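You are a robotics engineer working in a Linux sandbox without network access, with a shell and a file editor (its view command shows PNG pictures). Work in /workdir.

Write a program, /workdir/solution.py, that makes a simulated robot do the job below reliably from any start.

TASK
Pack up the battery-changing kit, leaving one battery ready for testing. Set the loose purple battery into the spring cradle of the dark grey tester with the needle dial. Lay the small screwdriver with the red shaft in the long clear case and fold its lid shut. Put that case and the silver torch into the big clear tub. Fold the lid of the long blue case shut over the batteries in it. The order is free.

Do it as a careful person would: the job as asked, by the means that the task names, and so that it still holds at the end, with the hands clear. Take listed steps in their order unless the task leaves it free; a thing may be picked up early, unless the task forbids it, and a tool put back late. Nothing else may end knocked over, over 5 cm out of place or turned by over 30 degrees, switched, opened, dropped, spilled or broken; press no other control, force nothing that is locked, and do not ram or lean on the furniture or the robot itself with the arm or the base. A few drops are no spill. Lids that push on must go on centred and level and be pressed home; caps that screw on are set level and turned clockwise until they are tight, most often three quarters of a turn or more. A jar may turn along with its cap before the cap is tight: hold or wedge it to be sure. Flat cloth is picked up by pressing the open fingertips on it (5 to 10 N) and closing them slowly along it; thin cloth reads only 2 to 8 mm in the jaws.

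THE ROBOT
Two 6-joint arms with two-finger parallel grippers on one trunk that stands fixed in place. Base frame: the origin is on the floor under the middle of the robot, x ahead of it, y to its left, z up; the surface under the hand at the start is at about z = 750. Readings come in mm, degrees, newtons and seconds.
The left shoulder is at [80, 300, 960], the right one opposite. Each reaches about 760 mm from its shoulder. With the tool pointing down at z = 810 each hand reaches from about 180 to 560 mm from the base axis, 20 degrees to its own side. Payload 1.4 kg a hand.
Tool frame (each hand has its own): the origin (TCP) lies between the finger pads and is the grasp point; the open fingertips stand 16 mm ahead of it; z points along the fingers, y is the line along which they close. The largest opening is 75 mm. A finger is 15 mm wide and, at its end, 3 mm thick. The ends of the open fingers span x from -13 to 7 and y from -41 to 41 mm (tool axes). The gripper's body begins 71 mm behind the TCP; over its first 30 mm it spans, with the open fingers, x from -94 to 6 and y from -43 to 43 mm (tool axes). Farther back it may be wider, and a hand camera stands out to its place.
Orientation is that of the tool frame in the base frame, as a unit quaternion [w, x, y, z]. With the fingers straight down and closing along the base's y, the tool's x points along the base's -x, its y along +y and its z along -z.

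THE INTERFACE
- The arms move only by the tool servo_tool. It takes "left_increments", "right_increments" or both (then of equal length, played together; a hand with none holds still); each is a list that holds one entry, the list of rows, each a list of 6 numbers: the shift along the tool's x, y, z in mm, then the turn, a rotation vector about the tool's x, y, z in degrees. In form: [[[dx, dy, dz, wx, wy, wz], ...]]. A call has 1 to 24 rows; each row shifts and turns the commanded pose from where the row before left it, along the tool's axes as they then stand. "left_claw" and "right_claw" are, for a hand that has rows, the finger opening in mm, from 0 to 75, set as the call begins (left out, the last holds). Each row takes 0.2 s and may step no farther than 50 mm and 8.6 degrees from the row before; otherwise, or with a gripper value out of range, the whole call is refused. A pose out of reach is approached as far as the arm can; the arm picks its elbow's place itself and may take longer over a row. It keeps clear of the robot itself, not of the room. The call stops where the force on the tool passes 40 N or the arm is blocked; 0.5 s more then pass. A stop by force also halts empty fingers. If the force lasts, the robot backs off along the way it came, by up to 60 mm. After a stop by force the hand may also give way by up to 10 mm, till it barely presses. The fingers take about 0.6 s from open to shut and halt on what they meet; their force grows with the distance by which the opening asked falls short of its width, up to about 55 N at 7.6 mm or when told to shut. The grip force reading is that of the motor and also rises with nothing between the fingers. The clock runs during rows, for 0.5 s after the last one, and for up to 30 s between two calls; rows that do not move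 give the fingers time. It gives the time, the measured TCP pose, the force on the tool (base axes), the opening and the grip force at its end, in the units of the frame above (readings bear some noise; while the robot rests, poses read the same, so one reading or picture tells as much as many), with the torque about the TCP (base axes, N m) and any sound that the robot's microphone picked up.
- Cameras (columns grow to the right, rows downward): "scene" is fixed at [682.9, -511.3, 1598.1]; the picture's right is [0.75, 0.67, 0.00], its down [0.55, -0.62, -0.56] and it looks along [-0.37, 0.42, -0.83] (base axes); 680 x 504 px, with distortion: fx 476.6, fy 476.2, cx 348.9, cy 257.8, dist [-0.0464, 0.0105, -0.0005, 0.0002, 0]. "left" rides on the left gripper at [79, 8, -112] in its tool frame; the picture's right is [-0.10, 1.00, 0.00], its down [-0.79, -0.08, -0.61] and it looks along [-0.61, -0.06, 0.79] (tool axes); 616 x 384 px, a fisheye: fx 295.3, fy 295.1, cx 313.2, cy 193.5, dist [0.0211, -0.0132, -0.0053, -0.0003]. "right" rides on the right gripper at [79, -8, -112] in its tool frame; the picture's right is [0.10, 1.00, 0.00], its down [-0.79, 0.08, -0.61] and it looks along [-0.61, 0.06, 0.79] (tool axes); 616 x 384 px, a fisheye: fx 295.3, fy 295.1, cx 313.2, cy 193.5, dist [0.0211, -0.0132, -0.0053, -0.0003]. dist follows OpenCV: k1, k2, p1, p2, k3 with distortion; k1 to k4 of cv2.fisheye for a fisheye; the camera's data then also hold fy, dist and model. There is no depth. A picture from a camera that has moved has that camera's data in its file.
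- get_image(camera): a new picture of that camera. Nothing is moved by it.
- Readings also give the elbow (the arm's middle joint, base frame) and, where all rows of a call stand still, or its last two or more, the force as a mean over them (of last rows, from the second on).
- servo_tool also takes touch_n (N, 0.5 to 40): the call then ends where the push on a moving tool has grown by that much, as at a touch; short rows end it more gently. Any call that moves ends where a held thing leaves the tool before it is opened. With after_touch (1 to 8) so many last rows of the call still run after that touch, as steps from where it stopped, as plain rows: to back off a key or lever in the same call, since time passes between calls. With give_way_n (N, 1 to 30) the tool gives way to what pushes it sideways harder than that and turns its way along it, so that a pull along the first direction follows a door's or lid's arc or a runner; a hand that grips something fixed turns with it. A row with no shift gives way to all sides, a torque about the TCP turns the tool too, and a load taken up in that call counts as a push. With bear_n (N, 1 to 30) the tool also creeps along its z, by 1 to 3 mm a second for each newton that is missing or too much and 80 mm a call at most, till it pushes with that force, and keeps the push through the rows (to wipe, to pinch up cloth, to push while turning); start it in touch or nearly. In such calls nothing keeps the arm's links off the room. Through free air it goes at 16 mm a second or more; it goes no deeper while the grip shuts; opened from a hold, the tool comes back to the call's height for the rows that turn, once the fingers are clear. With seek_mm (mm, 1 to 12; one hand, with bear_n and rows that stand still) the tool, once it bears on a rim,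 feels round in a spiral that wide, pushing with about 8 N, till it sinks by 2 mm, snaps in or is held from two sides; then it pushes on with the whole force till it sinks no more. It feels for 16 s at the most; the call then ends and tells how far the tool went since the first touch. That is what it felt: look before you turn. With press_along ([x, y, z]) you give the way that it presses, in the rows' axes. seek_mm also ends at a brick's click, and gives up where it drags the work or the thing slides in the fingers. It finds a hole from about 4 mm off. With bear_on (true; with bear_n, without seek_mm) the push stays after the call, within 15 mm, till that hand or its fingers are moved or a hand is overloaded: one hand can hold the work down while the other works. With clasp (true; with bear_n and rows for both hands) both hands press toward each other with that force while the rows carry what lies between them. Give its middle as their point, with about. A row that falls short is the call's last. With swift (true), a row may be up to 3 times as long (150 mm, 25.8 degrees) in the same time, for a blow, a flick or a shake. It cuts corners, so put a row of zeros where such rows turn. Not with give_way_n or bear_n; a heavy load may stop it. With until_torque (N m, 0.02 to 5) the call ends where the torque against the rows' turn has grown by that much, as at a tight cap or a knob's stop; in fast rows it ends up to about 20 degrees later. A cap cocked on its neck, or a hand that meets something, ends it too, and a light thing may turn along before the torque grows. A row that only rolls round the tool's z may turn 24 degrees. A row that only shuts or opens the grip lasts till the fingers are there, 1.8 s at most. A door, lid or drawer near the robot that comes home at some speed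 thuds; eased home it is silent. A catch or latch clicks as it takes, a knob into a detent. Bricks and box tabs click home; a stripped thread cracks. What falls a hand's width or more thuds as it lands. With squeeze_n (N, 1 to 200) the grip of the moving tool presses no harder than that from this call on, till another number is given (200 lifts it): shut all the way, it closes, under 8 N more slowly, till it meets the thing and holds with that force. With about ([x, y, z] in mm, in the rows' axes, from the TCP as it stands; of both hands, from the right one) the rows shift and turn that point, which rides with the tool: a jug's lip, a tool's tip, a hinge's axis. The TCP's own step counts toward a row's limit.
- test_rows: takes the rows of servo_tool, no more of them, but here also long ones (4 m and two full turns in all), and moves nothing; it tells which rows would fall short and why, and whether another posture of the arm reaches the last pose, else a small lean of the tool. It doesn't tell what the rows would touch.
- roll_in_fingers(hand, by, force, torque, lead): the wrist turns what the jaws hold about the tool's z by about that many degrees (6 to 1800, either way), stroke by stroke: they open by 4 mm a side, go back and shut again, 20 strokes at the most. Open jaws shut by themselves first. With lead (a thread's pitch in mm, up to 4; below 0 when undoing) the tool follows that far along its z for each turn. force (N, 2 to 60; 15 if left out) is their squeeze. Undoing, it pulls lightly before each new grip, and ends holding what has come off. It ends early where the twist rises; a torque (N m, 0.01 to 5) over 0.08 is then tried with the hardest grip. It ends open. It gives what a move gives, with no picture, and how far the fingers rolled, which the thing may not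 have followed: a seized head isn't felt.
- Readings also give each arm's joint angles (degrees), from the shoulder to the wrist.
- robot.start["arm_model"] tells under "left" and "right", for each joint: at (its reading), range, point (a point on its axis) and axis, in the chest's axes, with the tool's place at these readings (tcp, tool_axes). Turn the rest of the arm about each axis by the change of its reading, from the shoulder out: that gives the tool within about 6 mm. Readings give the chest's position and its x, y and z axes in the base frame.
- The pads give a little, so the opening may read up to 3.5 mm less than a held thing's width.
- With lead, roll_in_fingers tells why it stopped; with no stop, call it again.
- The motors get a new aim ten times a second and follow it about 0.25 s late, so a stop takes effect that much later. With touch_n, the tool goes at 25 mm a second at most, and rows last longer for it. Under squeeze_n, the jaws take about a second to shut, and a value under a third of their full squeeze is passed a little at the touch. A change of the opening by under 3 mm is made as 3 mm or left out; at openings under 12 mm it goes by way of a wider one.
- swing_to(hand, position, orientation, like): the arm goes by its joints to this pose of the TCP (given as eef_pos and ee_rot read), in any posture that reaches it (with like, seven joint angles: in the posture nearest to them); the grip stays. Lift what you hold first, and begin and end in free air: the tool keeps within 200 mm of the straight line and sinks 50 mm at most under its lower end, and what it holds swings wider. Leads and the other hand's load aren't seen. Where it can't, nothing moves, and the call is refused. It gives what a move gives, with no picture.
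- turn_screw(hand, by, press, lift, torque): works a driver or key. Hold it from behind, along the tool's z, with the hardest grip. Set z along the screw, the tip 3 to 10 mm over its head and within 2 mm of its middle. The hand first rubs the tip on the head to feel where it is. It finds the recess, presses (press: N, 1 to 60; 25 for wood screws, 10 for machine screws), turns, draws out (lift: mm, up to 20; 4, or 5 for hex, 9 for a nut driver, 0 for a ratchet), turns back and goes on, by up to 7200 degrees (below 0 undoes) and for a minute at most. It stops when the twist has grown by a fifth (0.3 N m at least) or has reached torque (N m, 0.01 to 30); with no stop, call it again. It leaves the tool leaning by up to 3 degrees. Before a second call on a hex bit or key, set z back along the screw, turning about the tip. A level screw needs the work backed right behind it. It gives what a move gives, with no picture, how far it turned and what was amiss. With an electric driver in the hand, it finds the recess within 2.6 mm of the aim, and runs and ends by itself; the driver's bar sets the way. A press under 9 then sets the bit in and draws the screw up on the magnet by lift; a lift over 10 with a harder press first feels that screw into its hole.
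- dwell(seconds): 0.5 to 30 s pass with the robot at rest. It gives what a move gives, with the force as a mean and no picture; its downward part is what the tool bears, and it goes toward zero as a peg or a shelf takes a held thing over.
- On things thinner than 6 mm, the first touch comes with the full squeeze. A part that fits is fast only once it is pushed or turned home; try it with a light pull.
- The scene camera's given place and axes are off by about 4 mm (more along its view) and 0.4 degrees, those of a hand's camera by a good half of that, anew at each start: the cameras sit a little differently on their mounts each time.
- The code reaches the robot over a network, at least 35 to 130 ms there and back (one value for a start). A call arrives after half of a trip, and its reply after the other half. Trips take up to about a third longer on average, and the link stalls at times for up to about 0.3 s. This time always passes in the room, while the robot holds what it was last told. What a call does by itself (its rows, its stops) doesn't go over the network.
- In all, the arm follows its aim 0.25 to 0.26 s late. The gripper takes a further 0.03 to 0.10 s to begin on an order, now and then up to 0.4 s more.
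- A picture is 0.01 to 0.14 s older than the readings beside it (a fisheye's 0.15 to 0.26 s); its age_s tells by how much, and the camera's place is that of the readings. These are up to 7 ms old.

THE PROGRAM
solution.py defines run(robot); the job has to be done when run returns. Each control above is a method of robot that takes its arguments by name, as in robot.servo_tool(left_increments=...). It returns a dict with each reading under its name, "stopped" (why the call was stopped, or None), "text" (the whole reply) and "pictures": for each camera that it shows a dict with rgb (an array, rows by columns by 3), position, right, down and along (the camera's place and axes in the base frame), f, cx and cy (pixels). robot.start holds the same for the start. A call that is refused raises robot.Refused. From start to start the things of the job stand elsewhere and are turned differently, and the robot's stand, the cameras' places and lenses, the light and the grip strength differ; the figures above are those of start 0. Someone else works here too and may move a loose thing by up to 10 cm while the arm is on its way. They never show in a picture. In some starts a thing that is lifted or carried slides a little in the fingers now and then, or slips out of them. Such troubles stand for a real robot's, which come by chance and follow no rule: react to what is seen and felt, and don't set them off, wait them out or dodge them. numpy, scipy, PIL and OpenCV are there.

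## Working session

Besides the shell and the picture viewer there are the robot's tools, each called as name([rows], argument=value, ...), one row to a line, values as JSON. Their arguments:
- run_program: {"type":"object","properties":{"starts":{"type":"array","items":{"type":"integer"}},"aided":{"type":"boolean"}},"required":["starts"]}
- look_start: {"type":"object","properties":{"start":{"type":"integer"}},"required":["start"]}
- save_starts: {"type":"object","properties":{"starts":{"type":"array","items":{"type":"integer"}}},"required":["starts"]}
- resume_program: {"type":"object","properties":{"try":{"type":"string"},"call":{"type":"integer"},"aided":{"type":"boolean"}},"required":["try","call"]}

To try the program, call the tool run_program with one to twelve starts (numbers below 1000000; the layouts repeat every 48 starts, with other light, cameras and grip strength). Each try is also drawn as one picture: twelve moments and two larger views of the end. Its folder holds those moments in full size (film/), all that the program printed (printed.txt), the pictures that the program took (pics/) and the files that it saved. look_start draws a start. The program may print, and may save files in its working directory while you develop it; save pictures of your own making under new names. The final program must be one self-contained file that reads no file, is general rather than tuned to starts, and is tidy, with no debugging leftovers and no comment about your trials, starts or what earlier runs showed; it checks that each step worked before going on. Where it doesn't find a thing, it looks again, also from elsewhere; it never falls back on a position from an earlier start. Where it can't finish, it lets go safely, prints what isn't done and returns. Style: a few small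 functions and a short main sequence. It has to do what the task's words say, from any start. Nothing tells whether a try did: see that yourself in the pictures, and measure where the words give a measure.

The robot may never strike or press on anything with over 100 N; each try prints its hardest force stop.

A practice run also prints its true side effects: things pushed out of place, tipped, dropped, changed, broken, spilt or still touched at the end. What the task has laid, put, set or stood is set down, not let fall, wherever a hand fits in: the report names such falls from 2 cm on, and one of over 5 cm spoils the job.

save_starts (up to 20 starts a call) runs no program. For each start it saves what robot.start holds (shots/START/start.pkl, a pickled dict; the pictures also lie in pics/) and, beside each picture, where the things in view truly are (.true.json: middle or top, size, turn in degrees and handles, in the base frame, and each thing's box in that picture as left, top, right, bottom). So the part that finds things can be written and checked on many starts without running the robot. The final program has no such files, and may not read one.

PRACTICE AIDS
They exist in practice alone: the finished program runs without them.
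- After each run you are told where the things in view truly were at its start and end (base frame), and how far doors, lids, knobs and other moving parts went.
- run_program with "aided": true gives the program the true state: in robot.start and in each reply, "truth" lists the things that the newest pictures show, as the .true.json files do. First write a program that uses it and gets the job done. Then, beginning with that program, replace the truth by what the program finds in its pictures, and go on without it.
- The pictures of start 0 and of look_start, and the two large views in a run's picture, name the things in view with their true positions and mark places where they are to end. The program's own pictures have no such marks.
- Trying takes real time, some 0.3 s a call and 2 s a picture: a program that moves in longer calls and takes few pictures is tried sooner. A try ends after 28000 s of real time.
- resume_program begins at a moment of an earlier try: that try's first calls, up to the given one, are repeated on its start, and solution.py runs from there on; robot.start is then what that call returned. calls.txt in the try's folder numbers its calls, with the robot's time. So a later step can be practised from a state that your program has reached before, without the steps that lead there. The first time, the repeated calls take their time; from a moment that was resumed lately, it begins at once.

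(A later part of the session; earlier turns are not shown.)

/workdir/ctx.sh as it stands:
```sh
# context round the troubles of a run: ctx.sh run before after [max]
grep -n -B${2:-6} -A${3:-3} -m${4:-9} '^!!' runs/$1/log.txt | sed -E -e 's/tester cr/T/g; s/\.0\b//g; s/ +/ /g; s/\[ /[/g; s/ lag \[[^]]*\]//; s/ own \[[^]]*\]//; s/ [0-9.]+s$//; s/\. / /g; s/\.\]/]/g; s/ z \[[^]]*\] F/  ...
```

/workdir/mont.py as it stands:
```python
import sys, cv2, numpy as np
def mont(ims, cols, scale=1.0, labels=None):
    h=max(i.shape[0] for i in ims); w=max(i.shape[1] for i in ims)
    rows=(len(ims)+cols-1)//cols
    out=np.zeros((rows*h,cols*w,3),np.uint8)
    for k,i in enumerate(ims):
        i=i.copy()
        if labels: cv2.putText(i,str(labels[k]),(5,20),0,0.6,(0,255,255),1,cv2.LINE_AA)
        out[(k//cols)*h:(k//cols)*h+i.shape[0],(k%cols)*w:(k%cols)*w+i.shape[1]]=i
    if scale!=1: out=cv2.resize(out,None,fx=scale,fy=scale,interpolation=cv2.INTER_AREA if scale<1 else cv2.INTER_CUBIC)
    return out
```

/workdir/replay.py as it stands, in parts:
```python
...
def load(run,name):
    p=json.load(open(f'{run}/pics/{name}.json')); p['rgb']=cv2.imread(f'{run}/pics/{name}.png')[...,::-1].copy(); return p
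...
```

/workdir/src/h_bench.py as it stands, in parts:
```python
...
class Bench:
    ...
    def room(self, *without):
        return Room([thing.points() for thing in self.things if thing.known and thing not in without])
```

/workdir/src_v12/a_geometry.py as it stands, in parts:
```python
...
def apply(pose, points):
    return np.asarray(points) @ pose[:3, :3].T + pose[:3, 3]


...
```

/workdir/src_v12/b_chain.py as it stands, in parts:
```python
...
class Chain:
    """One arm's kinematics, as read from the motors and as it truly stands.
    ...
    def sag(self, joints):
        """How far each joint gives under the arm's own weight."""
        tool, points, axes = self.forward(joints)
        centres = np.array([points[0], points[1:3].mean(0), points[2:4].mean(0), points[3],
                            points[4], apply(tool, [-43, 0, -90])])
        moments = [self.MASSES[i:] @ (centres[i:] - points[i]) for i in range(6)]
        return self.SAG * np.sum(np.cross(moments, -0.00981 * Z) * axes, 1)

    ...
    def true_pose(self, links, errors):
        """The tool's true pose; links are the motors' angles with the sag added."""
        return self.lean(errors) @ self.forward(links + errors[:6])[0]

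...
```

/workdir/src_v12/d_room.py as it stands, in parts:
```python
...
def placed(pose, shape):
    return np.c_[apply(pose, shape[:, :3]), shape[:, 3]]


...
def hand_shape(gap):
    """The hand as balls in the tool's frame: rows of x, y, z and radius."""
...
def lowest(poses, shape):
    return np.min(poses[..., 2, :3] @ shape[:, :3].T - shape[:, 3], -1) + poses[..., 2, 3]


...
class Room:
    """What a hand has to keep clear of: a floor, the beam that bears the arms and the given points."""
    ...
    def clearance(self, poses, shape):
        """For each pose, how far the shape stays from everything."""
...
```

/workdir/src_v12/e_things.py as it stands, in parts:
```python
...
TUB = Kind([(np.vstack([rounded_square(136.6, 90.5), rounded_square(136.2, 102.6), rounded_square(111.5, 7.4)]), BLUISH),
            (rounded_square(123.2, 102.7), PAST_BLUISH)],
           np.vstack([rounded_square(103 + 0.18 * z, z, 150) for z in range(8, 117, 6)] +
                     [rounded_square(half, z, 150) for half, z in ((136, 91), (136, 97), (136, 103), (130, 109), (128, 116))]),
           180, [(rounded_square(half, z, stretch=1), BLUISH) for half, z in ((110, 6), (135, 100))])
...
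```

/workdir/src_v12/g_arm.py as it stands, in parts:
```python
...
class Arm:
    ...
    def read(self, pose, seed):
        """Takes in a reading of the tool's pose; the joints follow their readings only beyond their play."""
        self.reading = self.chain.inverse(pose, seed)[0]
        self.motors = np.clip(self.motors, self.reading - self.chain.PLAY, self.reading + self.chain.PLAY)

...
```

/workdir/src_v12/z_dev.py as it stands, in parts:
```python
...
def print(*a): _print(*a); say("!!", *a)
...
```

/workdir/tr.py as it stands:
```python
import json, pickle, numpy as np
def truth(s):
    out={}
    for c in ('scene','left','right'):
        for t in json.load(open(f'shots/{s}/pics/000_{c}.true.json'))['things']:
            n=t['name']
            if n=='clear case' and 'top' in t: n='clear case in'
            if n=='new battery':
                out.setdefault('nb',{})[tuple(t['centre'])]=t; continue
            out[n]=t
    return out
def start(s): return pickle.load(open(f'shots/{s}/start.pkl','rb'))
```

run_program(starts=[26,42,10,33], aided=true)

```text
start 26: the program ran to its end; ended at 516 s after 338 calls; force stops 0; side effects: torch was let fall 5 cm into its place; picture: runs/065_start26/film.png
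truly, at the start (base frame, mm): doubtful battery middle [669.0, 305.0, 757.0], turned 122.0 degrees; tester cradle top [604.0, 137.0, 760.0], turned -90.0 degrees; small screwdriver middle [280.0, 218.0, 757.0], turned 76.0 degrees; clear case top [457.0, 224.0, 754.0], turned -59.0 degrees; clear case lid middle [494.0, 246.0, 804.0], turned to 95.0 degrees (shut 0.0, open 95.0); clear case middle [457.0, 224.0, 759.0], turned -59.0 degrees; clear plastic tub middle [511.0, -94.0, 808.0], turned 91.0 degrees; torch middle [267.0, -232.0, 772.0], turned 100.0 degrees; blue case lid middle [483.0, -350.0, 808.0], turned to 90.0 degrees (shut 0.0, open 95.0); new battery middle [420.0, -284.0, 761.0], turned -88.0 degrees; new battery middle [436.0, -286.0, 761.0], turned -91.0 degrees; new battery middle [453.0, -292.0, 761.0], turned 94.0 degrees; blue case middle [440.0, -350.0, 760.0], turned -90.0 degrees; tester cradle spring middle [604.0, 162.0, 767.0], slid to -0.0 (shut 0.0, open 6.0); test button middle [628.0, 140.0, 773.0], slid to -0.0 (shut 0.0, open 3.0); battery tester middle [640.0, 140.0, 764.0], turned -90.0 degrees
truly, at the end (base frame, mm): doubtful battery middle [603.0, 129.0, 767.0], turned -89.0 degrees; tester cradle top [603.0, 129.0, 760.0], turned -89.0 degrees; small screwdriver middle [496.0, -101.0, 765.0], turned 0.0 degrees; clear case top [511.0, -80.0, 759.0], turned -1.0 degrees; clear case lid middle [511.0, -82.0, 779.0], turned to -0.0 degrees (shut 0.0, open 95.0); clear case middle [511.0, -80.0, 765.0], turned -1.0 degrees; clear plastic tub middle [511.0, -94.0, 808.0], turned 91.0 degrees; torch middle [388.0, -310.0, 766.0], turned 94.0 degrees; blue case lid middle [444.0, -350.0, 775.0], turned to -0.0 degrees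 (shut 0.0, open 95.0); blue case middle [445.0, -350.0, 760.0], turned -90.0 degrees; yellow duster middle [523.0, -742.0, 751.0], its own corners [[413.0, -649.0, 751.0], [428.0, -846.0, 752.0], [626.0, -831.0, 752.0], [611.0, -635.0, 752.0]], 100% lying open; new battery middle [422.0, -284.0, 761.0], turned -88.0 degrees; new battery middle [438.0, -286.0, 761.0], turned -91.0 degrees; new battery middle [455.0, -292.0, 761.0], turned 94.0 degrees
truly, parts that move: clear case lid turns from 0 (shut) to 95 (open) degrees: 95 at the start, -0 to 95 on the way, -0 at the end; blue case lid turns from 0 (shut) to 95 (open) degrees: 90 at the start, -0 to 90 on the way, -0 at the end; tester cradle spring slides from 0 (shut) to 6 (open) mm: -0 at the start, -0 to 3.6 on the way, 2.8 at the end; test button slides from 0 (shut) to 3 (open) mm: -0 at the start, -0 to -0 on the way, -0 at the end; reverse button slides from 0 (shut) to 2 (open) mm: -0 at the start, -0 to -0 on the way, -0 at the end; forward button slides from 0 (shut) to 2 (open) mm: -0 at the start, -0 to -0 on the way, -0 at the end; tester needle turns from -50 (shut) to 50 (open) degrees: -50 at the start, -50 to -50 on the way, -50 at the end; pink case lid turns from 0 (shut) to 95 (open) degrees: -0 at the start, -0 to -0 on the way, -0 at the end
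stow_case: something is in the way of the right hand
stow_torch: the torch is not where it was
stow_torch: the torch slipped out of the fingers
stow_torch: the torch is nowhere to be seen
stow_torch: neither hand reaches into the tub
stow_torch: neither hand reaches into the tub
stow_torch: neither hand reaches into the tub
stow_torch: neither hand reaches into the tub
stow_torch: neither hand reaches into the tub
Not done: put the torch into the tub

start 42: the program ran to its end; ended at 865 s after 523 calls; force stops 2, the hardest at 40 N; side effects: blue case was pushed out of place; toy tub was pushed out of place; picture: runs/065_start42/film.png
truly, at the start (base frame, mm): doubtful battery middle [694.0, 57.0, 757.0], turned -45.0 degrees; tester cradle top [654.0, -45.0, 760.0], turned -90.0 degrees; small screwdriver middle [320.0, -86.0, 757.0], turned -115.0 degrees; clear case top [544.0, 68.0, 754.0], turned 69.0 degrees; clear case lid middle [504.0, 83.0, 804.0], turned to 95.0 degrees (shut 0.0, open 95.0); clear case middle [544.0, 68.0, 759.0], turned 69.0 degrees; clear plastic tub middle [598.0, -238.0, 808.0], turned 1.0 degrees; torch middle [321.0, -425.0, 772.0], turned 100.0 degrees; blue case lid middle [533.0, -532.0, 808.0], turned to 90.0 degrees (shut 0.0, open 95.0); new battery middle [470.0, -466.0, 761.0], turned -88.0 degrees; new battery middle [486.0, -468.0, 761.0], turned -91.0 degrees; new battery middle [503.0, -474.0, 761.0], turned 94.0 degrees; blue case middle [490.0, -532.0, 760.0], turned -90.0 degrees; remote control middle [662.0, 540.0, 763.0], turned -86.0 degrees; notebook middle [680.0, -530.0, 756.0], turned -6.0 degrees; reverse button middle [696.0, 534.0, 777.0], slid to -0.0 (shut 0.0,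 open 2.0)
truly, at the end (base frame, mm): doubtful battery middle [654.0, -56.0, 767.0], turned -86.0 degrees; tester cradle top [654.0, -56.0, 760.0], turned -86.0 degrees; small screwdriver middle [471.0, -408.0, 765.0], turned -111.0 degrees; clear case top [495.0, -407.0, 758.0], turned 69.0 degrees; clear case lid middle [496.0, -408.0, 778.0], turned to -0.0 degrees (shut 0.0, open 95.0); clear case middle [495.0, -407.0, 763.0], turned 69.0 degrees; clear plastic tub middle [484.0, -403.0, 808.0], turned -21.0 degrees; torch middle [322.0, -427.0, 772.0], turned 102.0 degrees; blue case lid middle [451.0, -626.0, 775.0], turned to -0.0 degrees (shut 0.0, open 95.0); new battery middle [448.0, -555.0, 761.0], turned -94.0 degrees; blue case middle [451.0, -626.0, 760.0], turned -96.0 degrees; new battery middle [464.0, -559.0, 761.0], turned -97.0 degrees; new battery middle [480.0, -565.0, 761.0], turned 88.0 degrees
truly, parts that move: clear case lid turns from 0 (shut) to 95 (open) degrees: 95 at the start, -0 to 95.1 on the way, -0 at the end; blue case lid turns from 0 (shut) to 95 (open) degrees: 90 at the start, -0 to 90 on the way, -0 at the end; reverse button slides from 0 (shut) to 2 (open) mm: -0 at the start, -0 to -0 on the way, -0 at the end; test button slides from 0 (shut) to 3 (open) mm: -0 at the start, -0 to -0 on the way, -0 at the end; forward button slides from 0 (shut) to 2 (open) mm: -0 at the start, -0 to -0 on the way, -0 at the end; tester cradle spring slides from 0 (shut) to 6 (open) mm: -0 at the start, -0 to 3.6 on the way, 2.8 at the end; tester needle turns from -50 (shut) to 50 (open) degrees: -50 at the start, -50 to -50 on the way, -50 at the end; pink case lid turns from 0 (shut) to 95 (open) degrees: -0 at the start,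 -0 to -0 on the way, -0 at the end
shut_clear_case: the tub has been moved
load_battery: the battery does not get to the plate
stow_case: the blue case has been moved
stow_case: the tub has been moved
stow_torch: the jaws missed the torch
stow_torch: the jaws missed the torch
stow_torch: the right arm stopped: stopped in row 4 (right hand): the force on the tool passed its limit at 40 N (the readings are from after the stop); the commanded pose is now the measured one
stow_torch: the jaws missed the torch
stow_torch: the right arm stopped: stopped in row 4 (right hand): the force on the tool passed its limit at 40 N (the readings are from after the stop); the commanded pose is now the measured one
stow_torch: the jaws missed the torch
stow_torch: the jaws missed the torch
stow_torch: the jaws missed the torch
Not done: put the torch into the tub

start 10: the program ran to its end; ended at 385 s after 275 calls; force stops 0; side effects: none; picture: runs/065_start10/film.png
truly, at the start (base frame, mm): doubtful battery middle [621.0, 303.0, 757.0], turned -149.0 degrees; tester cradle top [654.0, 96.0, 760.0], turned -90.0 degrees; small screwdriver middle [429.0, 110.0, 757.0], turned -83.0 degrees; clear case top [433.0, 238.0, 754.0], turned -177.0 degrees; clear case lid middle [435.0, 195.0, 804.0], turned to 95.0 degrees (shut 0.0, open 95.0); clear case middle [433.0, 238.0, 759.0], turned -177.0 degrees; clear plastic tub middle [530.0, -121.0, 808.0], turned -90.0 degrees; torch middle [330.0, -148.0, 772.0], turned -109.0 degrees; blue case lid middle [533.0, -391.0, 808.0], turned to 90.0 degrees (shut 0.0, open 95.0); new battery middle [470.0, -325.0, 761.0], turned -88.0 degrees; new battery middle [486.0, -327.0, 761.0], turned -91.0 degrees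; new battery middle [503.0, -333.0, 761.0], turned 94.0 degrees; blue case middle [490.0, -391.0, 760.0], turned -90.0 degrees; notebook middle [680.0, -480.0, 756.0], turned -6.0 degrees; test button middle [678.0, 99.0, 773.0], slid to -0.0 (shut 0.0, open 3.0); battery tester middle [690.0, 99.0, 764.0], turned -90.0 degrees
truly, at the end (base frame, mm): doubtful battery middle [658.0, 88.0, 767.0], turned -88.0 degrees; tester cradle top [657.0, 88.0, 760.0], turned -87.0 degrees; small screwdriver middle [623.0, -80.0, 770.0], turned 90.0 degrees; clear case top [648.0, -113.0, 774.0], turned -90.0 degrees; clear case lid middle [639.0, -112.0, 792.0], turned to -0.0 degrees (shut 0.0, open 95.0); clear case middle [646.0, -113.0, 779.0], turned -90.0 degrees; clear plastic tub middle [622.0, -112.0, 808.0], turned -91.0 degrees; torch middle [580.0, -117.0, 776.0], turned 90.0 degrees; blue case lid middle [489.0, -391.0, 775.0], turned to -0.0 degrees (shut 0.0, open 95.0); blue case middle [490.0, -391.0, 760.0], turned -90.0 degrees; new battery middle [470.0, -325.0, 761.0], turned -88.0 degrees; new battery middle [486.0, -327.0, 761.0], turned -91.0 degrees
truly, parts that move: clear case lid turns from 0 (shut) to 95 (open) degrees: 95 at the start, -0 to 95.1 on the way, -0 at the end; blue case lid turns from 0 (shut) to 95 (open) degrees: 90 at the start, -0 to 90 on the way, -0 at the end; test button slides from 0 (shut) to 3 (open) mm: -0 at the start, -0 to -0 on the way, -0 at the end; reverse button slides from 0 (shut) to 2 (open) mm: -0 at the start, -0 to -0 on the way, -0 at the end; forward button slides from 0 (shut) to 2 (open) mm: -0 at the start, -0 to -0 on the way, -0 at the end; tester cradle spring slides from 0 (shut) to 6 (open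) mm: -0 at the start, -0 to 3.6 on the way, 2.8 at the end; tester needle turns from -50 (shut) to 50 (open) degrees: -50 at the start, -50 to -50 on the way, -50 at the end; pink case lid turns from 0 (shut) to 95 (open) degrees: -0 at the start, -0 to -0 on the way, -0 at the end
stow_case: the tub has been moved

start 33: the program ran to its end; ended at 375 s after 268 calls; force stops 0; side effects: none; picture: runs/065_start33/film.png
truly, at the start (base frame, mm): doubtful battery middle [586.0, 215.0, 757.0], turned 107.0 degrees; tester cradle top [654.0, 83.0, 760.0], turned -90.0 degrees; small screwdriver middle [335.0, 206.0, 757.0], turned 80.0 degrees; clear case top [480.0, 108.0, 754.0], turned 10.0 degrees; clear case lid middle [472.0, 150.0, 804.0], turned to 95.0 degrees (shut 0.0, open 95.0); clear case middle [480.0, 108.0, 759.0], turned 10.0 degrees; clear plastic tub middle [537.0, -121.0, 808.0], turned 177.0 degrees; torch middle [332.0, -265.0, 772.0], turned -77.0 degrees; blue case lid middle [533.0, -404.0, 808.0], turned to 90.0 degrees (shut 0.0, open 95.0); new battery middle [470.0, -338.0, 761.0], turned -88.0 degrees; new battery middle [486.0, -340.0, 761.0], turned -91.0 degrees; new battery middle [503.0, -346.0, 761.0], turned 94.0 degrees; blue case middle [490.0, -404.0, 760.0], turned -90.0 degrees; notebook middle [680.0, -480.0, 756.0], turned -6.0 degrees; test button middle [678.0, 86.0, 773.0], slid to -0.0 (shut 0.0, open 3.0); battery tester middle [690.0, 86.0, 764.0], turned -90.0 degrees
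truly, at the end (base frame, mm): doubtful battery middle [663.0, 73.0, 767.0], turned -90.0 degrees; tester cradle top [664.0, 73.0, 760.0], turned -89.0 degrees; small screwdriver middle [525.0, -134.0, 765.0], turned 88.0 degrees; clear case top [549.0, -122.0, 758.0], turned 87.0 degrees; clear case lid middle [549.0, -122.0, 778.0], turned to -0.0 degrees (shut 0.0, open 95.0); clear case middle [549.0, -122.0, 763.0], turned 87.0 degrees; clear plastic tub middle [537.0, -121.0, 808.0], turned 177.0 degrees; torch middle [470.0, -119.0, 776.0], turned 86.0 degrees; blue case lid middle [489.0, -404.0, 775.0], turned to -0.0 degrees (shut 0.0, open 95.0); blue case middle [490.0, -404.0, 760.0], turned -90.0 degrees; new battery middle [470.0, -338.0, 761.0], turned -88.0 degrees; new battery middle [486.0, -340.0, 761.0], turned -91.0 degrees
truly, parts that move: clear case lid turns from 0 (shut) to 95 (open) degrees: 95 at the start, -0 to 95 on the way, -0 at the end; blue case lid turns from 0 (shut) to 95 (open) degrees: 90 at the start, -0 to 90 on the way, -0 at the end; test button slides from 0 (shut) to 3 (open) mm: -0 at the start, -0 to -0 on the way, -0 at the end; reverse button slides from 0 (shut) to 2 (open) mm: -0 at the start, -0 to -0 on the way, -0 at the end; forward button slides from 0 (shut) to 2 (open) mm: -0 at the start, -0 to -0 on the way, -0 at the end; tester cradle spring slides from 0 (shut) to 6 (open) mm: -0 at the start, -0 to 3.6 on the way, 2.9 at the end; tester needle turns from -50 (shut) to 50 (open) degrees: -50 at the start, -50 to -50 on the way, -50 at the end; pink case lid turns from 0 (shut) to 95 (open) degrees: -0 at the start, -0 to -0 on the way, -0 at the end
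```

```bash
cd /workdir && cp final_v3.py solution.py; awk '/== stow_case/,0' runs/065_start26/log.txt | sed -E -e 's/\.0\b//g; s/ +/ /g; s/\[ /[/g; s/ lag \[[^]]*\]//; s/ own \[[^]]*\]//; s/ [0-9.]+s$//; s/\. / /g; s/\.\]/]/g; s/screwdriver>[^|]*\| //' | grep -v "^ scene" | cut -c1-200 | sed -n '22,125p'
```

```text
 #193 t286.2 l (341.2 105.1 911.7) z [-0.2 -0.8 -100 ] F [3.2 -1.2 0.4] gap 67.6 26.6 case>341,78,899,80/19 | inhand [0.8 -4.5 0 ] yaw 0 span 19/28
 #194 t287 l (341 105.2 911.7) z [-0.4 -0.8 -100 ] F [0.2 0.1 -2 ] gap 67.6 26.4 inhand [0.6 -3.8 0.1] yaw 0 span 19/28
 look 62 (#195) matches 60
 #197 t289.5 l (341.7 106.5 804.3) z [-0.5 -0 -100 ] F [0.5 -1.2 0.4] gap 67.6 26.6 case>340,80,791,80/20 | inhand [1.1 -3.1 -0.4] yaw 0 span 20/27
 settled [-0.1 -0.4 -0.2 -0.1 0.3 -0.1]
 #198 t290.8 l (341.4 107.3 773.1) z [0.1 -0.1 -100 ] F [0.1 0.6 3.1] gap 67.6 27.2 case>341,81,760,80/20 | inhand [1.4 -4 -0.2] yaw -0 span 20/27
 settled [-0.4 0.3 0.6 -0.2 -0 0.3]
 #199 t291.8 l (341.4 107.3 773.3) z [0.1 -0.1 -100 ] F [0.3 -0.5 -0.3] gap 67.6 27.2 
 #200 t292.7 l (341.5 107.3 773.4) z [0.1 -0.1 -100 ] F [0.8 -0.2 0.1] gap 75 0.1 
 #201 t295.3 l (341.7 107.2 909.8) z [-0.2 0.5 -100 ] F [0.5 -0.5 -1.9] gap 75 0 
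 look 64 (#202) matches 130
 approach right clear case holding None cost 0 goal (340.3 103.8 771.9) x [-16.5 -96.8 -19.1] z [3.2 18.8 -98.2]
 #203 t300.2 l (176.1 599.2 927.4) z [2.6 0.3 -100 ] F [-1.7 -4.8 -0.5] gap 75 0 
 #204 t305.5 r (398.9 28.1 911.4) z [5 15.5 -98.7] F [-8.4 -8 -1.9] gap 74.8 0.2 
 #205 t307.1 r (335.6 97.2 906.6) z [2.7 18.1 -98.3] F [-2.9 -5 -1.8] gap 74.8 0 
 #206 t307.9 r (335.4 97.3 907.3) z [2.7 18.4 -98.3] F [2.6 3.1 1.2] gap 74.8 0.1 
 look 65 (#207) matches 175
 search ['TORCH'] (259.2 -229.1 750) yaw 102.8 agree 0.35 moved [-2.2 3.5 1.8]
 search ['CLEAR_SHUT'] (335.2 80.2 750) yaw 80.5 agree 0.90 moved [-1 0.6 0.2]
 #209 t309.5 r (334.9 97.4 907) z [2.8 18.3 -98.3] F [-0.2 -1.4 -1.5] gap 74.8 0.1 
 #210 t310.2 r (334.9 97.4 907.2) z [2.8 18.3 -98.3] F [-1.4 -0.7 -0.9] gap 74.8 0.1 
 #211 t312.4 r (338.2 97.6 803.9) z [3.1 18.6 -98.2] F [0.1 1 2.4] gap 74.8 0 
 look 67 (#212) matches 86
 search ['CLEAR_SHUT'] (335.2 80.6 750) yaw 80.3 agree 0.94 moved [-0 0.4 -0.3]
 settled [0.6 -0.7 0.7 -0 -0 0 ]
 #214 t314.2 r (344.1 104.5 784.1) z [5.4 18.7 -98.1] F [1 1.6 3.6] gap 74.8 0.1 case>347,87,767,81/34
!! stow_case: something is in the way of the right hand
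 approach right clear case holding None cost 1.2 goal (338.5 104.8 771.8) x [-14.6 -97.1 -19 ] z [13.3 17.1 -97.6]
 #215 t317.9 r (338.7 99.9 909.6) z [2.8 20.4 -97.9] F [-4.6 -6.8 -1.5] gap 74.8 0.1 case>344,87,759,81/19
 #216 t319.5 r (333.8 97.9 908.4) z [13 16.6 -97.8] F [3.2 4.1 1.4] gap 74.8 0.1 
 #217 t320.2 r (333.4 97.3 907.2) z [12.8 16.3 -97.8] F [-1 -1.2 0.3] gap 74.8 0 
 look 69 (#218) matches 190
 search ['TORCH'] (259 -229.4 750) yaw 102.8 agree 0.38 moved [-2.4 3.1 1.8]
 search ['CLEAR_SHUT'] (338.6 87.2 750) yaw 80.4 agree 0.92 moved [3.4 6.6 0.1]
 #220 t321.7 r (333.1 97.6 907.4) z [12.7 16.3 -97.8] F [0.2 0 0.2] gap 74.8 0 
 #221 t323.8 r (337.6 105.1 803.2) z [13.3 17.1 -97.6] F [0.4 0 0.8] gap 74.8 0.1 
 look 71 (#222) matches 126
 search ['CLEAR_SHUT'] (338.1 87.4 750) yaw 80.7 agree 0.84 moved [-0.5 0.3 0.3]
 settled [0.7 -1 0.2 -0 -0.1 -0.4]
 #224 t325.8 r (339.3 110.8 769.3) z [12.8 16.6 -97.8] F [-3.5 -6.6 0.4] gap 74.8 0 
 #225 t326.5 r (340.3 111 771.2) z [12.8 16.9 -97.7] F [-4.7 -7.6 0.4] gap 74.8 0 
 settled [-1 -0.7 -0.6 -0.2 0.2 0.1]
 #226 t327.5 r (341 111.7 770.9) z [13 16.9 -97.7] F [1.7 3 0.9] gap 74.8 0 
 #227 t328.4 r (341 111.7 770.9) z [13 16.9 -97.7] F [1.3 2.4 -0.1] gap 68.8 26.2 
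 approach right tub holding clear case cost 5 goal (529.9 -82.6 787.9) x [-98.3 4.6 -17.8] z [18.3 32.3 -92.9]
 #228 t330.5 r (335.1 98.7 909.9) z [13.3 17.1 -97.6] F [-4.7 -7.9 -4.3] gap 68.5 25.8 case>337,76,898,80/20 | inhand [2.4 -4.5 -0.9] yaw -0 span 20/34
 #229 t334 r (541.7 -103.5 921.2) z [19.8 33.3 -92.2] F [-9.1 -2.5 -2.2] gap 68.3 25.6 case>523,-102,910,1/49 | inhand [5.6 -2.1 0.6] yaw 0 span 49/50
 #230 t334.9 r (543.1 -103 921.4) z [20.3 33.4 -92 ] F [-1.8 -0.9 -1.4] gap 68.3 26.1 inhand [5.1 -2 -0.6] yaw 1 span 50/52
 look 73 (#231) matches 121
 search ['TORCH'] (257.9 -227.7 750) yaw 102.9 agree 0.39 moved [-3.5 4.9 1.9]
 search ['TUB'] (505.8 -92 750) yaw 90.3 agree 0.97 moved [0.1 0.8 -0.5]
 #233 t337.7 r (524.7 -91.2 820) z [18.9 32.7 -92.6] F [1.5 -0.2 0.7] gap 68.1 25.4 case>507,-89,810,0/46 | inhand [6.7 -1.2 1.3] yaw -0 span 46/48
 look 75 (#234) matches 83
 search ['TUB'] (506 -92.5 750) yaw 90 agree 0.94 moved [0.2 -0.5 -0.3]
 #236 t338.8 r (522.6 -92.4 815.7) z [18.3 32.1 -92.9] F [-5.4 -0.4 -0.2] gap 68.1 25.9 case>506,-90,806,0/44 | inhand [7.8 -0.9 1.4] yaw 0 span 44/48
 #237 t339.5 r (524.3 -94.3 816.5) z [18.7 31.5 -93 ] F [-11.5 -3.2 0 ] gap 68.1 25.6 case>507,-92,806,0/45 | inhand [7.1 -1.2 0.7] yaw 0 span 45/47
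 settled [-0.1 -1.4 -1.1 -0.3 0.1 -0.1]
 #238 t340.9 r (529.7 -82.2 788.1) z [18.5 32 -92.9] F [-4.4 -2.3 0 ] gap 68.1 25.9 case>512,-80,778,0/44 | inhand [6.7 -1.2 1.1] yaw 0 span 44/48
 settled [-0.6 0.5 0.2 0 0.2 -0.1]
 #239 t341.8 r (530.2 -82.1 788) z [18.8 32 -92.9] F [1.9 0.7 -1 ] gap 68.1 26.6 
 #240 t342.8 r (530.2 -82.1 788.2) z [18.6 31.9 -92.9] F [0.9 0.1 0.9] gap 75 0 case>511,-80,765,-1/21
 #241 t345.3 r (539.8 -103.2 918.9) z [18.4 32.8 -92.7] F [-8.7 -1.4 -1.6] gap 75 0.1 
 look 77 (#242) matches 160
== state stow_torch at call 242
== stow_torch t 345.3 call 242
 approach right torch holding None cost 0 goal (265.2 -252.2 770) x [19.1 -98.2 0 ] z [0 0 -100]
 #243 t349.9 r (265.2 -251.6 907.9) z [-0.2 -0.3 -100 ] F [1.5 -0.2 0.9] gap 75 0.1 
 #244 t350.6 r (265 -251.6 907.6) z [-0.3 -0.3 -100 ] F [0.8 -0.3 -0.1] gap 75 0.2 
 look 78 (#245) matches 86
 search ['TORCH'] (259.5 -230.5 750) yaw 101.4 agree 0.55 moved [-2 2.1 0.4]
 #247 t352.9 r (264.5 -252.4 906.9) z [-0.4 -0.2 -100 ] F [-0.3 0.7 -1.1] gap 46 0 
 #248 t355.1 r (262.5 -250.9 801.4) z [-0.6 -0.4 -100 ] F [0.6 -0.4 0.8] gap 46 0.1 torch>330,-297,772,97/44
 look 80 (#249) matches 34
 search ['TORCH'] (325 -298.3 750) yaw 96.6 agree 0.62 moved [65.6 -67.8 -4.8]
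!! stow_torch: the torch is not where it was
 #251 t357.9 r (264.5 -253.2 906.9) z [-0.4 -0.1 -100 ] F [-1.3 0.5 -3 ] gap 46 0.1 
 #252 t362.5 r (313.9 -364.8 955.7) z [-15.9 19.4 -96.8] F [-2.9 1.9 -1.1] gap 75 0.1 
 look 82 (#253) matches 224
 #254 t365.1 r (246 -276 976.3) z [-31.3 -3.1 -94.9] F [2.6 0 0.8] gap 75 0 
 look 83 (#255) matches 302
 search ['TORCH'] (325.7 -298.5 750) yaw 96.8 agree 0.72 moved [0.7 -0.1 0.2]
 approach right torch holding None cost 0 goal (328.1 -318.3 770) x [11.9 -99.3 0 ] z [0 0 -100]
 #257 t370.1 r (327.3 -319.2 907.5) z [0.3 -0.7 -100 ] F [4 1.4 0.3] gap 75 0.1 
 #258 t370.8 r (327.2 -319.2 907) z [0.2 -0.7 -100 ] F [0.1 -0.7 -0.2] gap 75 0 
 look 85 (#259) matches 68
 search ['TORCH'] (325.6 -298.4 750) yaw 97.2 agree 0.66 moved [-0.2 0.1 0.3]
 #261 t373.1 r (326.6 -319 907) z [-0.1 -0.6 -100 ] F [-0.3 -1.2 -0.6] gap 46 0.1 
 #262 t375.2 r (327.8 -318.2 800.6) z [-0.3 0.1 -100 ] F [-0.4 1.4 2 ] gap 46 0.1 
 look 87 (#263) matches 41
 search ['TORCH'] (324.2 -293.6 750) yaw 97.4 agree 0.70 moved [-1.3 4.8 0.2]
 #265 t376.5 r (324.2 -314.4 801.4) z [-0.7 -0 -100 ] F [4.2 0 -1.7] gap 46 0.1 
 #266 t377.2 r (325.3 -312.6 801.1) z [-0.1 -0.1 -100 ] F [-1.4 -1.3 -0.4] gap 46 0 
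 settled [-1.5 0.9 -0.9 -0 0.1 -0.1]
 #267 t378.6 r (325.5 -314.2 768.7) z [-0.3 0.1 -100 ] F [0.2 -0.2 3.9] gap 46 0.1 
 #268 t379.4 r (325.1 -313.7 769.2) z [-0.4 -0.2 -100 ] F [-2.6 -1.8 1.5] gap 46 0.1 
 #269 t380.1 r (327.1 -313.3 770.3) z [-0.1 -0 -100 ] F [2.2 0.6 -3.5] gap 46 0.1 
 settled [0.3 0.2 0.3 -0 0.1 -0.1]
 #270 t381.1 r (327 -313.3 770) z [-0 -0 -100] F [-0.5 0.1 -0.1] gap 46 0 
 #271 t382.6 r (327 -313.3 770) z [-0 -0 -100] F [0.8 -0.3 0.5] gap 29.4 27.2 
 approach right tub holding torch cost 0.9 goal (486.1 -156 777.2) x [-100 0 0] z [-0 -17.4 -98.5]
 #272 t385.4 r (343.3 -317.5 881.6) z [1.3 0.2 -100 ] F [0.3 -0.1 -0.2] gap 0 39.5 stopped in row 6 (right hand): the held thing left the tool; the commanded pose is now the measured one | torch>388,-
!! stow_torch: the torch slipped out of the fingers
 #273 t386.6 r (344.4 -319.3 905.8) z [0.3 -0 -100 ] F [0.1 0.7 -1.9] gap 0 40.1 
 #274 t387.4 r (344.2 -319.1 905.4) z [0.3 0.1 -100 ] F [0.6 0.5 -0.1] gap 0 40.4 
```

```bash
cd /workdir && cat > fl.sh <<'EOF'
# compact log filter
sed -E -e 's/\.0\b//g; s/ +/ /g; s/\[ /[/g; s/ lag \[[^]]*\]//; s/ own \[[^]]*\]//; s/ [0-9.]+s$//; s/\. / /g; s/\.\]/]/g; s/screwdriver>[^|]*\| //; s/ z \[[^]]*\] F/ F/; s/; the commanded pose is now the measured one//' | grep -vE "^ (scene|settled|look)" | cut -c1-${W:-200}
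EOF
awk '/torch slipped/,0' runs/065_start26/log.txt | grep -E "search|!!" | bash fl.sh | head -30; grep "#272" runs/065_start26/log.txt | cut -c180-400; echo; grep -E "^!!|^== [a-z_]* t|tub>|blue case>|search \['(TUB|BLUE)" runs/065_start42/log.txt | bash fl.sh | sed -E 's/\| (new b|blue case l|test|batt|clear case l)[^|]*//g' | head -60
```

```text
!! stow_torch: the torch slipped out of the fingers
 search ['TORCH'] (385.3 -311.9 750) yaw 90.6 agree 0.34 moved [44.5 -14 -6.5]
 search ['TORCH'] (381.4 -313.1 750) yaw 91.5 agree 0.46 moved [40.6 -15.2 -5.6]
 search ['TORCH'] (381.4 -313 750) yaw 91.5 agree 0.46 moved [40.6 -15.2 -5.7]
 search ['TORCH'] (381.3 -312.4 750) yaw 91.8 agree 0.47 moved [40.4 -14.5 -5.4]
 search ['TORCH'] (381.3 -312.3 750) yaw 91.8 agree 0.45 moved [40.5 -14.4 -5.4]
 search ['TORCH'] (381.5 -312.2 750) yaw 91.8 agree 0.46 moved [40.7 -14.3 -5.4]
 search ['TORCH'] (381.5 -312 750) yaw 91.8 agree 0.46 moved [40.7 -14.2 -5.4]
 search ['TORCH'] (381.5 -311.9 750) yaw 91.8 agree 0.46 moved [40.7 -14.1 -5.4]
 search ['TORCH'] (381.5 -312 750) yaw 91.7 agree 0.45 moved [40.7 -14.2 -5.4]
 search ['TORCH'] (381.5 -312 750) yaw 91.7 agree 0.45 moved [40.7 -14.2 -5.4]
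!! stow_torch: the torch is nowhere to be seen
 search ['TORCH'] (385.8 -311.7 750) yaw 90.9 agree 0.34 moved [45 -13.9 -6.2]
 search ['TORCH'] (381 -312.2 750) yaw 91.4 agree 0.44 moved [40.2 -14.4 -5.8]
 search ['TORCH'] (381 -312.3 750) yaw 91.4 agree 0.45 moved [40.2 -14.5 -5.8]
 search ['TORCH'] (381 -312 750) yaw 91.7 agree 0.43 moved [40.2 -14.2 -5.5]
 search ['TORCH'] (381 -312.1 750) yaw 91.7 agree 0.43 moved [40.2 -14.3 -5.4]
 search ['TORCH'] (381 -312 750) yaw 91.7 agree 0.43 moved [40.2 -14.2 -5.4]
 search ['TORCH'] (381 -312 750) yaw 91.6 agree 0.44 moved [40.2 -14.1 -5.6]
 search ['TORCH'] (381.2 -311.8 750) yaw 91.8 agree 0.42 moved [40.4 -14 -5.4]
 search ['TORCH'] (381 -311.8 750) yaw 91.6 agree 0.45 moved [40.2 -14 -5.6]
 search ['TORCH'] (381 -311.8 750) yaw 91.6 agree 0.45 moved [40.2 -14 -5.6]
!! stow_torch: neither hand reaches into the tub
!! stow_torch: neither hand reaches into the tub
!! stow_torch: neither hand reaches into the tub
!! stow_torch: neither hand reaches into the tub
!! stow_torch: neither hand reaches into the tub
!! Not done: put the torch into the tub
w the measured one | torch>388,-310,766,94/77 | blue case>445,-350,760,-90/20 | inhand [ -18.1  -43.8 -118.1] yaw -3 span 77/44

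== survey t 0 call 0
 search ['BLUE_OPEN'] (493.3 -532.9 750) yaw -89.7 agree 0.82 moved
 search ['TUB'] (599.5 -238.6 750) yaw 1.1 agree 0.91 moved
== shut_blue_case t 39.6 call 27
 search ['BLUE_OPEN'] (492.7 -533 750) yaw -89.9 agree 0.81 moved [-0.6 -0 -0.2]
 search ['BLUE_SHUT'] (493.1 -532.5 750) yaw -89.6 agree 0.87 moved [0.4 0.5 0.2]
== stow_screwdriver t 74.6 call 44
== shut_clear_case t 112.8 call 74
 #75 t118.6 r (187.5 -607.1 928.9) F [3.6 -6.8 1.2] gap 22.7 0 tub>530,-304,808,1/116
 search ['TUB'] (532.5 -304.4 750) yaw 2 agree 0.84 moved [-67.1 -65.8 0.9]
!! shut_clear_case: the tub has been moved
== load_battery t 148.8 call 97
 search ['TUB'] (531.8 -303.1 750) yaw 1.8 agree 0.54 moved [-0.6 1.3 -0.2]
 #167 t246.6 r (646.4 -40.2 790.6) F [6.1 3.8 -1.8] gap 13.1 29.2 battery>654,-48,776,-88/34 | tub>530,-306,808,1/116 | inhand [-2.4 -2.1 -1.3] yaw -0 span 34/28
!! load_battery: the battery does not get to the plate
 #171 t251.5 r (623.9 -38.2 909.4) F [-6.6 -3 -2.7] gap 13.1 29.3 battery>633,-48,896,-91/34 | tub>530,-308,808,0/116 | inhand [-1.3 0.4 -1.4] yaw -1 span 34/28
 search ['BLUE_SHUT'] (649.8 -516.3 750) yaw -95.4 agree 0.52 moved [156.7 16.2 -5.8]
== stow_case t 386.1 call 265
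 #266 t396.6 r (189.7 -605.2 922.8) F [3 -4.2 -0.1] gap 74.6 0.1 tub>465,-399,808,-22/116 | blue case>451,-624,760,-96/20
 search ['BLUE_SHUT'] (454 -625 750) yaw -95.7 agree 0.95 moved [-39.1 -92.5 -6 ]
!! stow_case: the blue case has been moved
 search ['TUB'] (466.4 -398.7 750) yaw -22.1 agree 0.89 moved [-66.1 -94.3 -24 ]
!! stow_case: the tub has been moved
 search ['TUB'] (466.4 -399.4 750) yaw -22 agree 0.79 moved [0 -0.7 0 ]
 search ['TUB'] (466.5 -399.6 750) yaw -22.2 agree 0.87 moved [0.1 -0.3 -0.1]
== stow_torch t 495.8 call 334
 search ['TUB'] (466.3 -399.5 750) yaw -22.1 agree 0.87 moved [-0.2 0.1 0.1]
 #347 t524 r (348.3 -352.4 856.2) F [-0.6 -1 0.8] gap 18.2 11 case>476,-400,764,69/19 | tub>465,-396,808,-21/116
 #348 t526 r (367.9 -358.7 855.7) F [-5.2 1.1 1.6] gap 17.6 14.2 case>495,-407,763,69/19 | tub>484,-403,808,-21/116 | blue case>451,-626,760,-96/20
 search ['TUB'] (486 -404.2 750) yaw -20.8 agree 0.90 moved [4.2 2.3 1.4]
!! stow_torch: the jaws missed the torch
!! stow_torch: the jaws missed the torch
!! stow_torch: the right arm stopped: stopped in row 4 (right hand): the force on the tool passed its limit at 40 N (the readings are from after the stop)
!! stow_torch: the jaws missed the torch
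== put_back t 686.5 call 433
== return_tub t 686.5 call 433
== stow_torch t 686.5 call 433
!! stow_torch: the right arm stopped: stopped in row 4 (right hand): the force on the tool passed its limit at 40 N (the readings are from after the stop)
!! stow_torch: the jaws missed the torch
!! stow_torch: the jaws missed the torch
!! stow_torch: the jaws missed the torch
== put_back t 856.2 call 520
== stand_clear t 856.2 call 520
!! Not done: put the torch into the tub
```

```bash
cd /workdir && awk '/== load_battery t/,/== state stow_case/' runs/065_start42/log.txt | grep -vE "^   (scene|settled|look)" | tail -32 | sed -E 's/ +/ /g' | cut -c1-190; grep -E "#26[5-9] " runs/065_start42/log.txt | cut -c1-260;  grep -E "#(16[5-9]|17[0-2]) " runs/065_start42/log.txt | cut -c1-200; ls runs/065_start42/film
```

```text
 #236 t352.7 r (596.4 -69.1 898.8) z [ 44.1 3.1 -89.7] F [-5.9 -1.3 -1. ] gap 74.9 0.0 
 #237 t354.0 r (598.6 -70.6 899.7) z [ 43.4 3. -90.1] F [-6.4 -2.8 -0.9] gap 74.9 0.1 
 #238 t354.8 r (599.0 -70.4 900.6) z [ 43.7 3.1 -89.9] F [ 1.8 0.9 -0.3] gap 74.9 0.1 
 search ['TORCH'] (319.2 -428.8 750.0) yaw 101.7 agree 0.35 moved [-4.9 -1.4 0.2] 0.3s
 search ['BLUE_SHUT'] (649.8 -516.3 750.0) yaw -95.4 agree 0.52 moved [156.7 16.2 -5.8] 0.1s
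 search ['TESTER'] (652.5 -54.3 750.0) yaw -86.2 agree 0.93 moved [ 0. 0.7 -0.5] 0.1s
 #241 t356.8 r (599.1 -70.5 902.6) z [ 44. 3.1 -89.8] F [-6.5 -2.6 -0.6] gap 74.9 0.1 
 #242 t359.7 r (599.2 -70.6 902.4) z [ 44.1 3.1 -89.7] F [3. 0.9 1.7] gap 8.3 0.1 
 #243 t361.8 r (625.6 -54.0 813.8) z [ 44.5 2.7 -89.5] F [-7.4 -3.1 0.6] gap 8.3 0.1 
 search ['TESTER'] (652.5 -54.4 750.0) yaw -86.4 agree 0.92 moved [ 0. -0.1 -0.2] 0.4s
 #246 t363.4 r (628.7 -53.6 815.8) z [ 45.9 3.1 -88.8] F [-1.8 0.3 0.5] gap 8.3 0.0 
 #247 t364.2 r (629.5 -55.6 816.0) z [ 45.9 3. -88.8] F [0.8 0.2 0.4] gap 8.3 0.0 
 #248 t365.0 r (627.6 -56.9 813.7) z [ 44.9 2.8 -89.3] F [-2.2 -0.4 0. ] gap 8.3 0.1 
 #249 t366.3 r (636.4 -48.6 797.9) z [ 45. 2.7 -89.3] F [-9.4 -5.5 0.7] gap 8.3 0.0 
 #250 t367.1 r (638.8 -48.4 797.8) z [ 45.7 2.9 -88.9] F [-1.8 -0.4 -0.8] gap 8.3 0.1 
 #251 t367.9 r (637.5 -50.9 797.7) z [ 44.5 2.6 -89.5] F [ 9.8 3.9 -2.6] gap 8.3 0.1 
 #252 t368.8 r (637.5 -50.7 797.5) z [ 45.2 3. -89.2] F [ 6.1 1.8 -1.9] gap 8.3 0.2 
 #253 t369.6 r (637.7 -49.2 799.7) z [ 45.4 2.8 -89. ] F [10.7 4.4 -2.8] gap 8.3 0.1 
 #254 t370.9 r (641.8 -48.1 789.1) z [ 45.2 3.1 -89.2] F [-8.1 -2. 0.8] gap 8.3 0.1 
 #255 t372.5 r (643.3 -51.7 782.0) z [ 46.6 1.2 -88.5] F [3.5 2. 9.1] gap 8.6 1.8 battery>653,-56,767,-86/20 | tester>654,-56,760,-86 | tester sprin>3
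 pressed [ 1.2 0.1 -7.9] [ 1. -2.1 -3.8 -1.2 -0.9 0.3]
 #256 t373.8 r (645.0 -50.6 785.0) z [ 47.8 1.9 -87.8] F [ 0.6 -0.6 -0.1] gap 8.3 0.7 battery test>690,-50,764,-86/27
 #257 t375.6 r (644.9 -50.6 784.9) z [ 47.8 1.9 -87.8] F [ 0.5 -1.1 0.6] gap 8.3 0.3 
 #259 t378.7 r (634.4 -51.5 796.1) z [ 46.4 1.5 -88.6] F [ 7. 2.2 -1.3] gap 8.3 0.0 
 FREE True
 #261 t381.1 r (601.2 -68.9 906.0) z [ 45.3 3.2 -89.1] F [9. 4.2 0.7] gap 8.3 0.0 
 #262 t383.5 r (504.2 -97.7 906.5) z [ 83.7 -4. -54.5] F [ 3.4 1.6 -0.7] gap 74.6 0.0 
 #264 t386.1 r (625.1 -46.3 902.9) z [ 83.6 -4.2 -54.7] F [-4.7 -2.2 0.1] gap 74.6 0.1 
 search ['TESTER'] (654.6 -55.1 750.0) yaw -85.8 agree 0.95 moved [ 2.1 -0.7 0.6] 0.1s
 search ['BATTERY'] (654.7 -54.7 760.7) yaw -87.3 agree 0.81 moved [ 2.6 -0.1 1. ] 0.2s
 OFF [-0. 1.2 -0.8] [-0.1 -0.6 1.6] TRUE [0. 0. 0.] yaw 0 span 20 drift [ -0.8 -10.3 0. ]
== state stow_case at call 265
  #266 t396.6 r (189.7 -605.2 922.8) z [  1.3  -3.7 -99.9] F [ 3.  -4.2 -0.1] gap 74.6 0.1 tub>465,-399,808,-22/116 | blue case>451,-624,760,-96/20
  #267 t397.8 r (179.3 -602.6 924.6) z [   0.5   -2.3 -100. ] F [ 1.2 -1.3 -0.9] gap 74.6 0.0 
  #268 t402.8 l (520.3 103.5 908.9) z [  9.3  -3.9 -99.5] F [-6.7  2.3 -1.8] gap 74.9 0.0 
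  #269 t403.7 l (520.9 103.3 909.5) z [  9.5  -4.  -99.5] F [ 0.9 -1.3 -0.3] gap 74.9 0.0 
  #165 t244.7 r (645.1 -38.3 789.4) z [ 66.   25.3 -70.7] F [ 3.   2.6 -2.6] gap 13.1 29.6 inhand [-0.7 -0.7 -1.6] yaw -1 span 34/28
  #167 t246.6 r (646.4 -40.2 790.6) z [ 65.9  25.9 -70.6] F [ 6.1  3.8 -1.8] gap 13.1 29.2 battery>654,-48,776,-88/34 | tub>530,-306,808,1/116 | inhand [-2.4 -2.1 -1.3] yaw -0 span 34/28
  #169 t248.4 r (648.8 -40.3 792.3) z [ 66.1  26.5 -70.2] F [-5.8 -1.6  1.4] gap 13.1 29.3 battery>658,-50,779,-88/34 | tester>655,-49,760,-88 | inhand [-0.9  0.2 -0.9] yaw -0 span 34/28
  #171 t251.5 r (623.9 -38.2 909.4) z [ 66.1  22.9 -71.4] F [-6.6 -3.  -2.7] gap 13.1 29.3 battery>633,-48,896,-91/34 | tub>530,-308,808,0/116 | inhand [-1.3  0.4 -1.4] yaw -1 span 34/28
  #172 t254.8 r (462.9 -68.2 904.0) z [  4.7  -3.4 -99.8] F [ 2.7  1.7 -1.2] gap 13.1 28.8 battery>472,-77,891,-42/19 | inhand [-2.8 -0.6 -1.7] yaw -0 span 19/17
00_0s.png
01_86s.png
02_182s.png
03_343s.png
04_429s.png
05_537s.png
06_604s.png
07_675s.png
08_721s.png
09_774s.png
10_824s.png
11_865s.png
```

```bash
cd /workdir && cat > t98.py <<'EOF'
exec(open('dev.py').read())
st=pickle.load(open('runs/065_start42/state_stow_case.pkl','rb'))
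c=Chain.__new__(Chain); vars(c).update(st['chains'][1]); q0=st['arms'][1]['aim']; end=Bench.PARKED
print(q0, st['things']['tub'][0][:3,3])
shape=hand_shape(75); room=Room([apply(st['things']['tub'][0],TUB.bulk)])
for lift in (0,3,6,9,12):
    s=np.linspace(0,1,21); Q=q0+np.outer(s,end-q0)-np.outer(np.sin(np.pi*s),[0,lift,0,0,0,0])
    P=[c.true_pose(q+c.sag(q),c.errors) for q in Q]
    print(lift,np.round([lowest(p,shape) for p in P]).astype(int)[:13],room.clearance(P,shape).round()[:13])
print([p[:2,3].round().tolist() for p in P[:13]])
p=P[4]; b=placed(p,shape); i=np.argmin(b[:,2]-b[:,3]); print(shape[i])
EOF
python3 t98.py
```

```text
[ 26.31  41.92  90.18  -3.69 113.47 110.51] [ 532.47 -304.42  750.  ]
0 [857 853 849 846 844 843 844 845 847 849 853 857 862] [121.  14.   3.   1. 118.  25.  22. 124.   1.   3. 137. 143. 149.]
3 [857 857 858 859 861 863 865 867 870 873 876 879 882] [121. 124.   9.   0. 133. 137. 141. 145.  11.  16. 159. 164. 169.]
6 [857 862 867 872 877 882 887 891 894 897 899 902 903] [121. 129.  17.   7. 149. 155. 161. 167. 172. 177. 181. 185. 188.]
9 [857 867 876 886 894 902 908 914 918 921 923 924 924] [121. 133. 144.  20. 164. 173. 181. 188. 194. 199. 203. 206. 208.]
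12 [857 872 886 899 911 921 930 937 942 945 947 947 945] [121. 138. 152. 167. 180. 191. 202. 210. 217. 222. 225. 227. 227.]
[[623.0, -49.0], [633.0, -94.0], [638.0, -141.0], [638.0, -188.0], [633.0, -234.0], [624.0, -279.0], [610.0, -323.0], [592.0, -364.0], [571.0, -404.0], [546.0, -440.0], [518.0, -473.0], [488.0, -503.0], [456.0, -529.0]]
[  4.02 -39.12  14.5    1.62]
```

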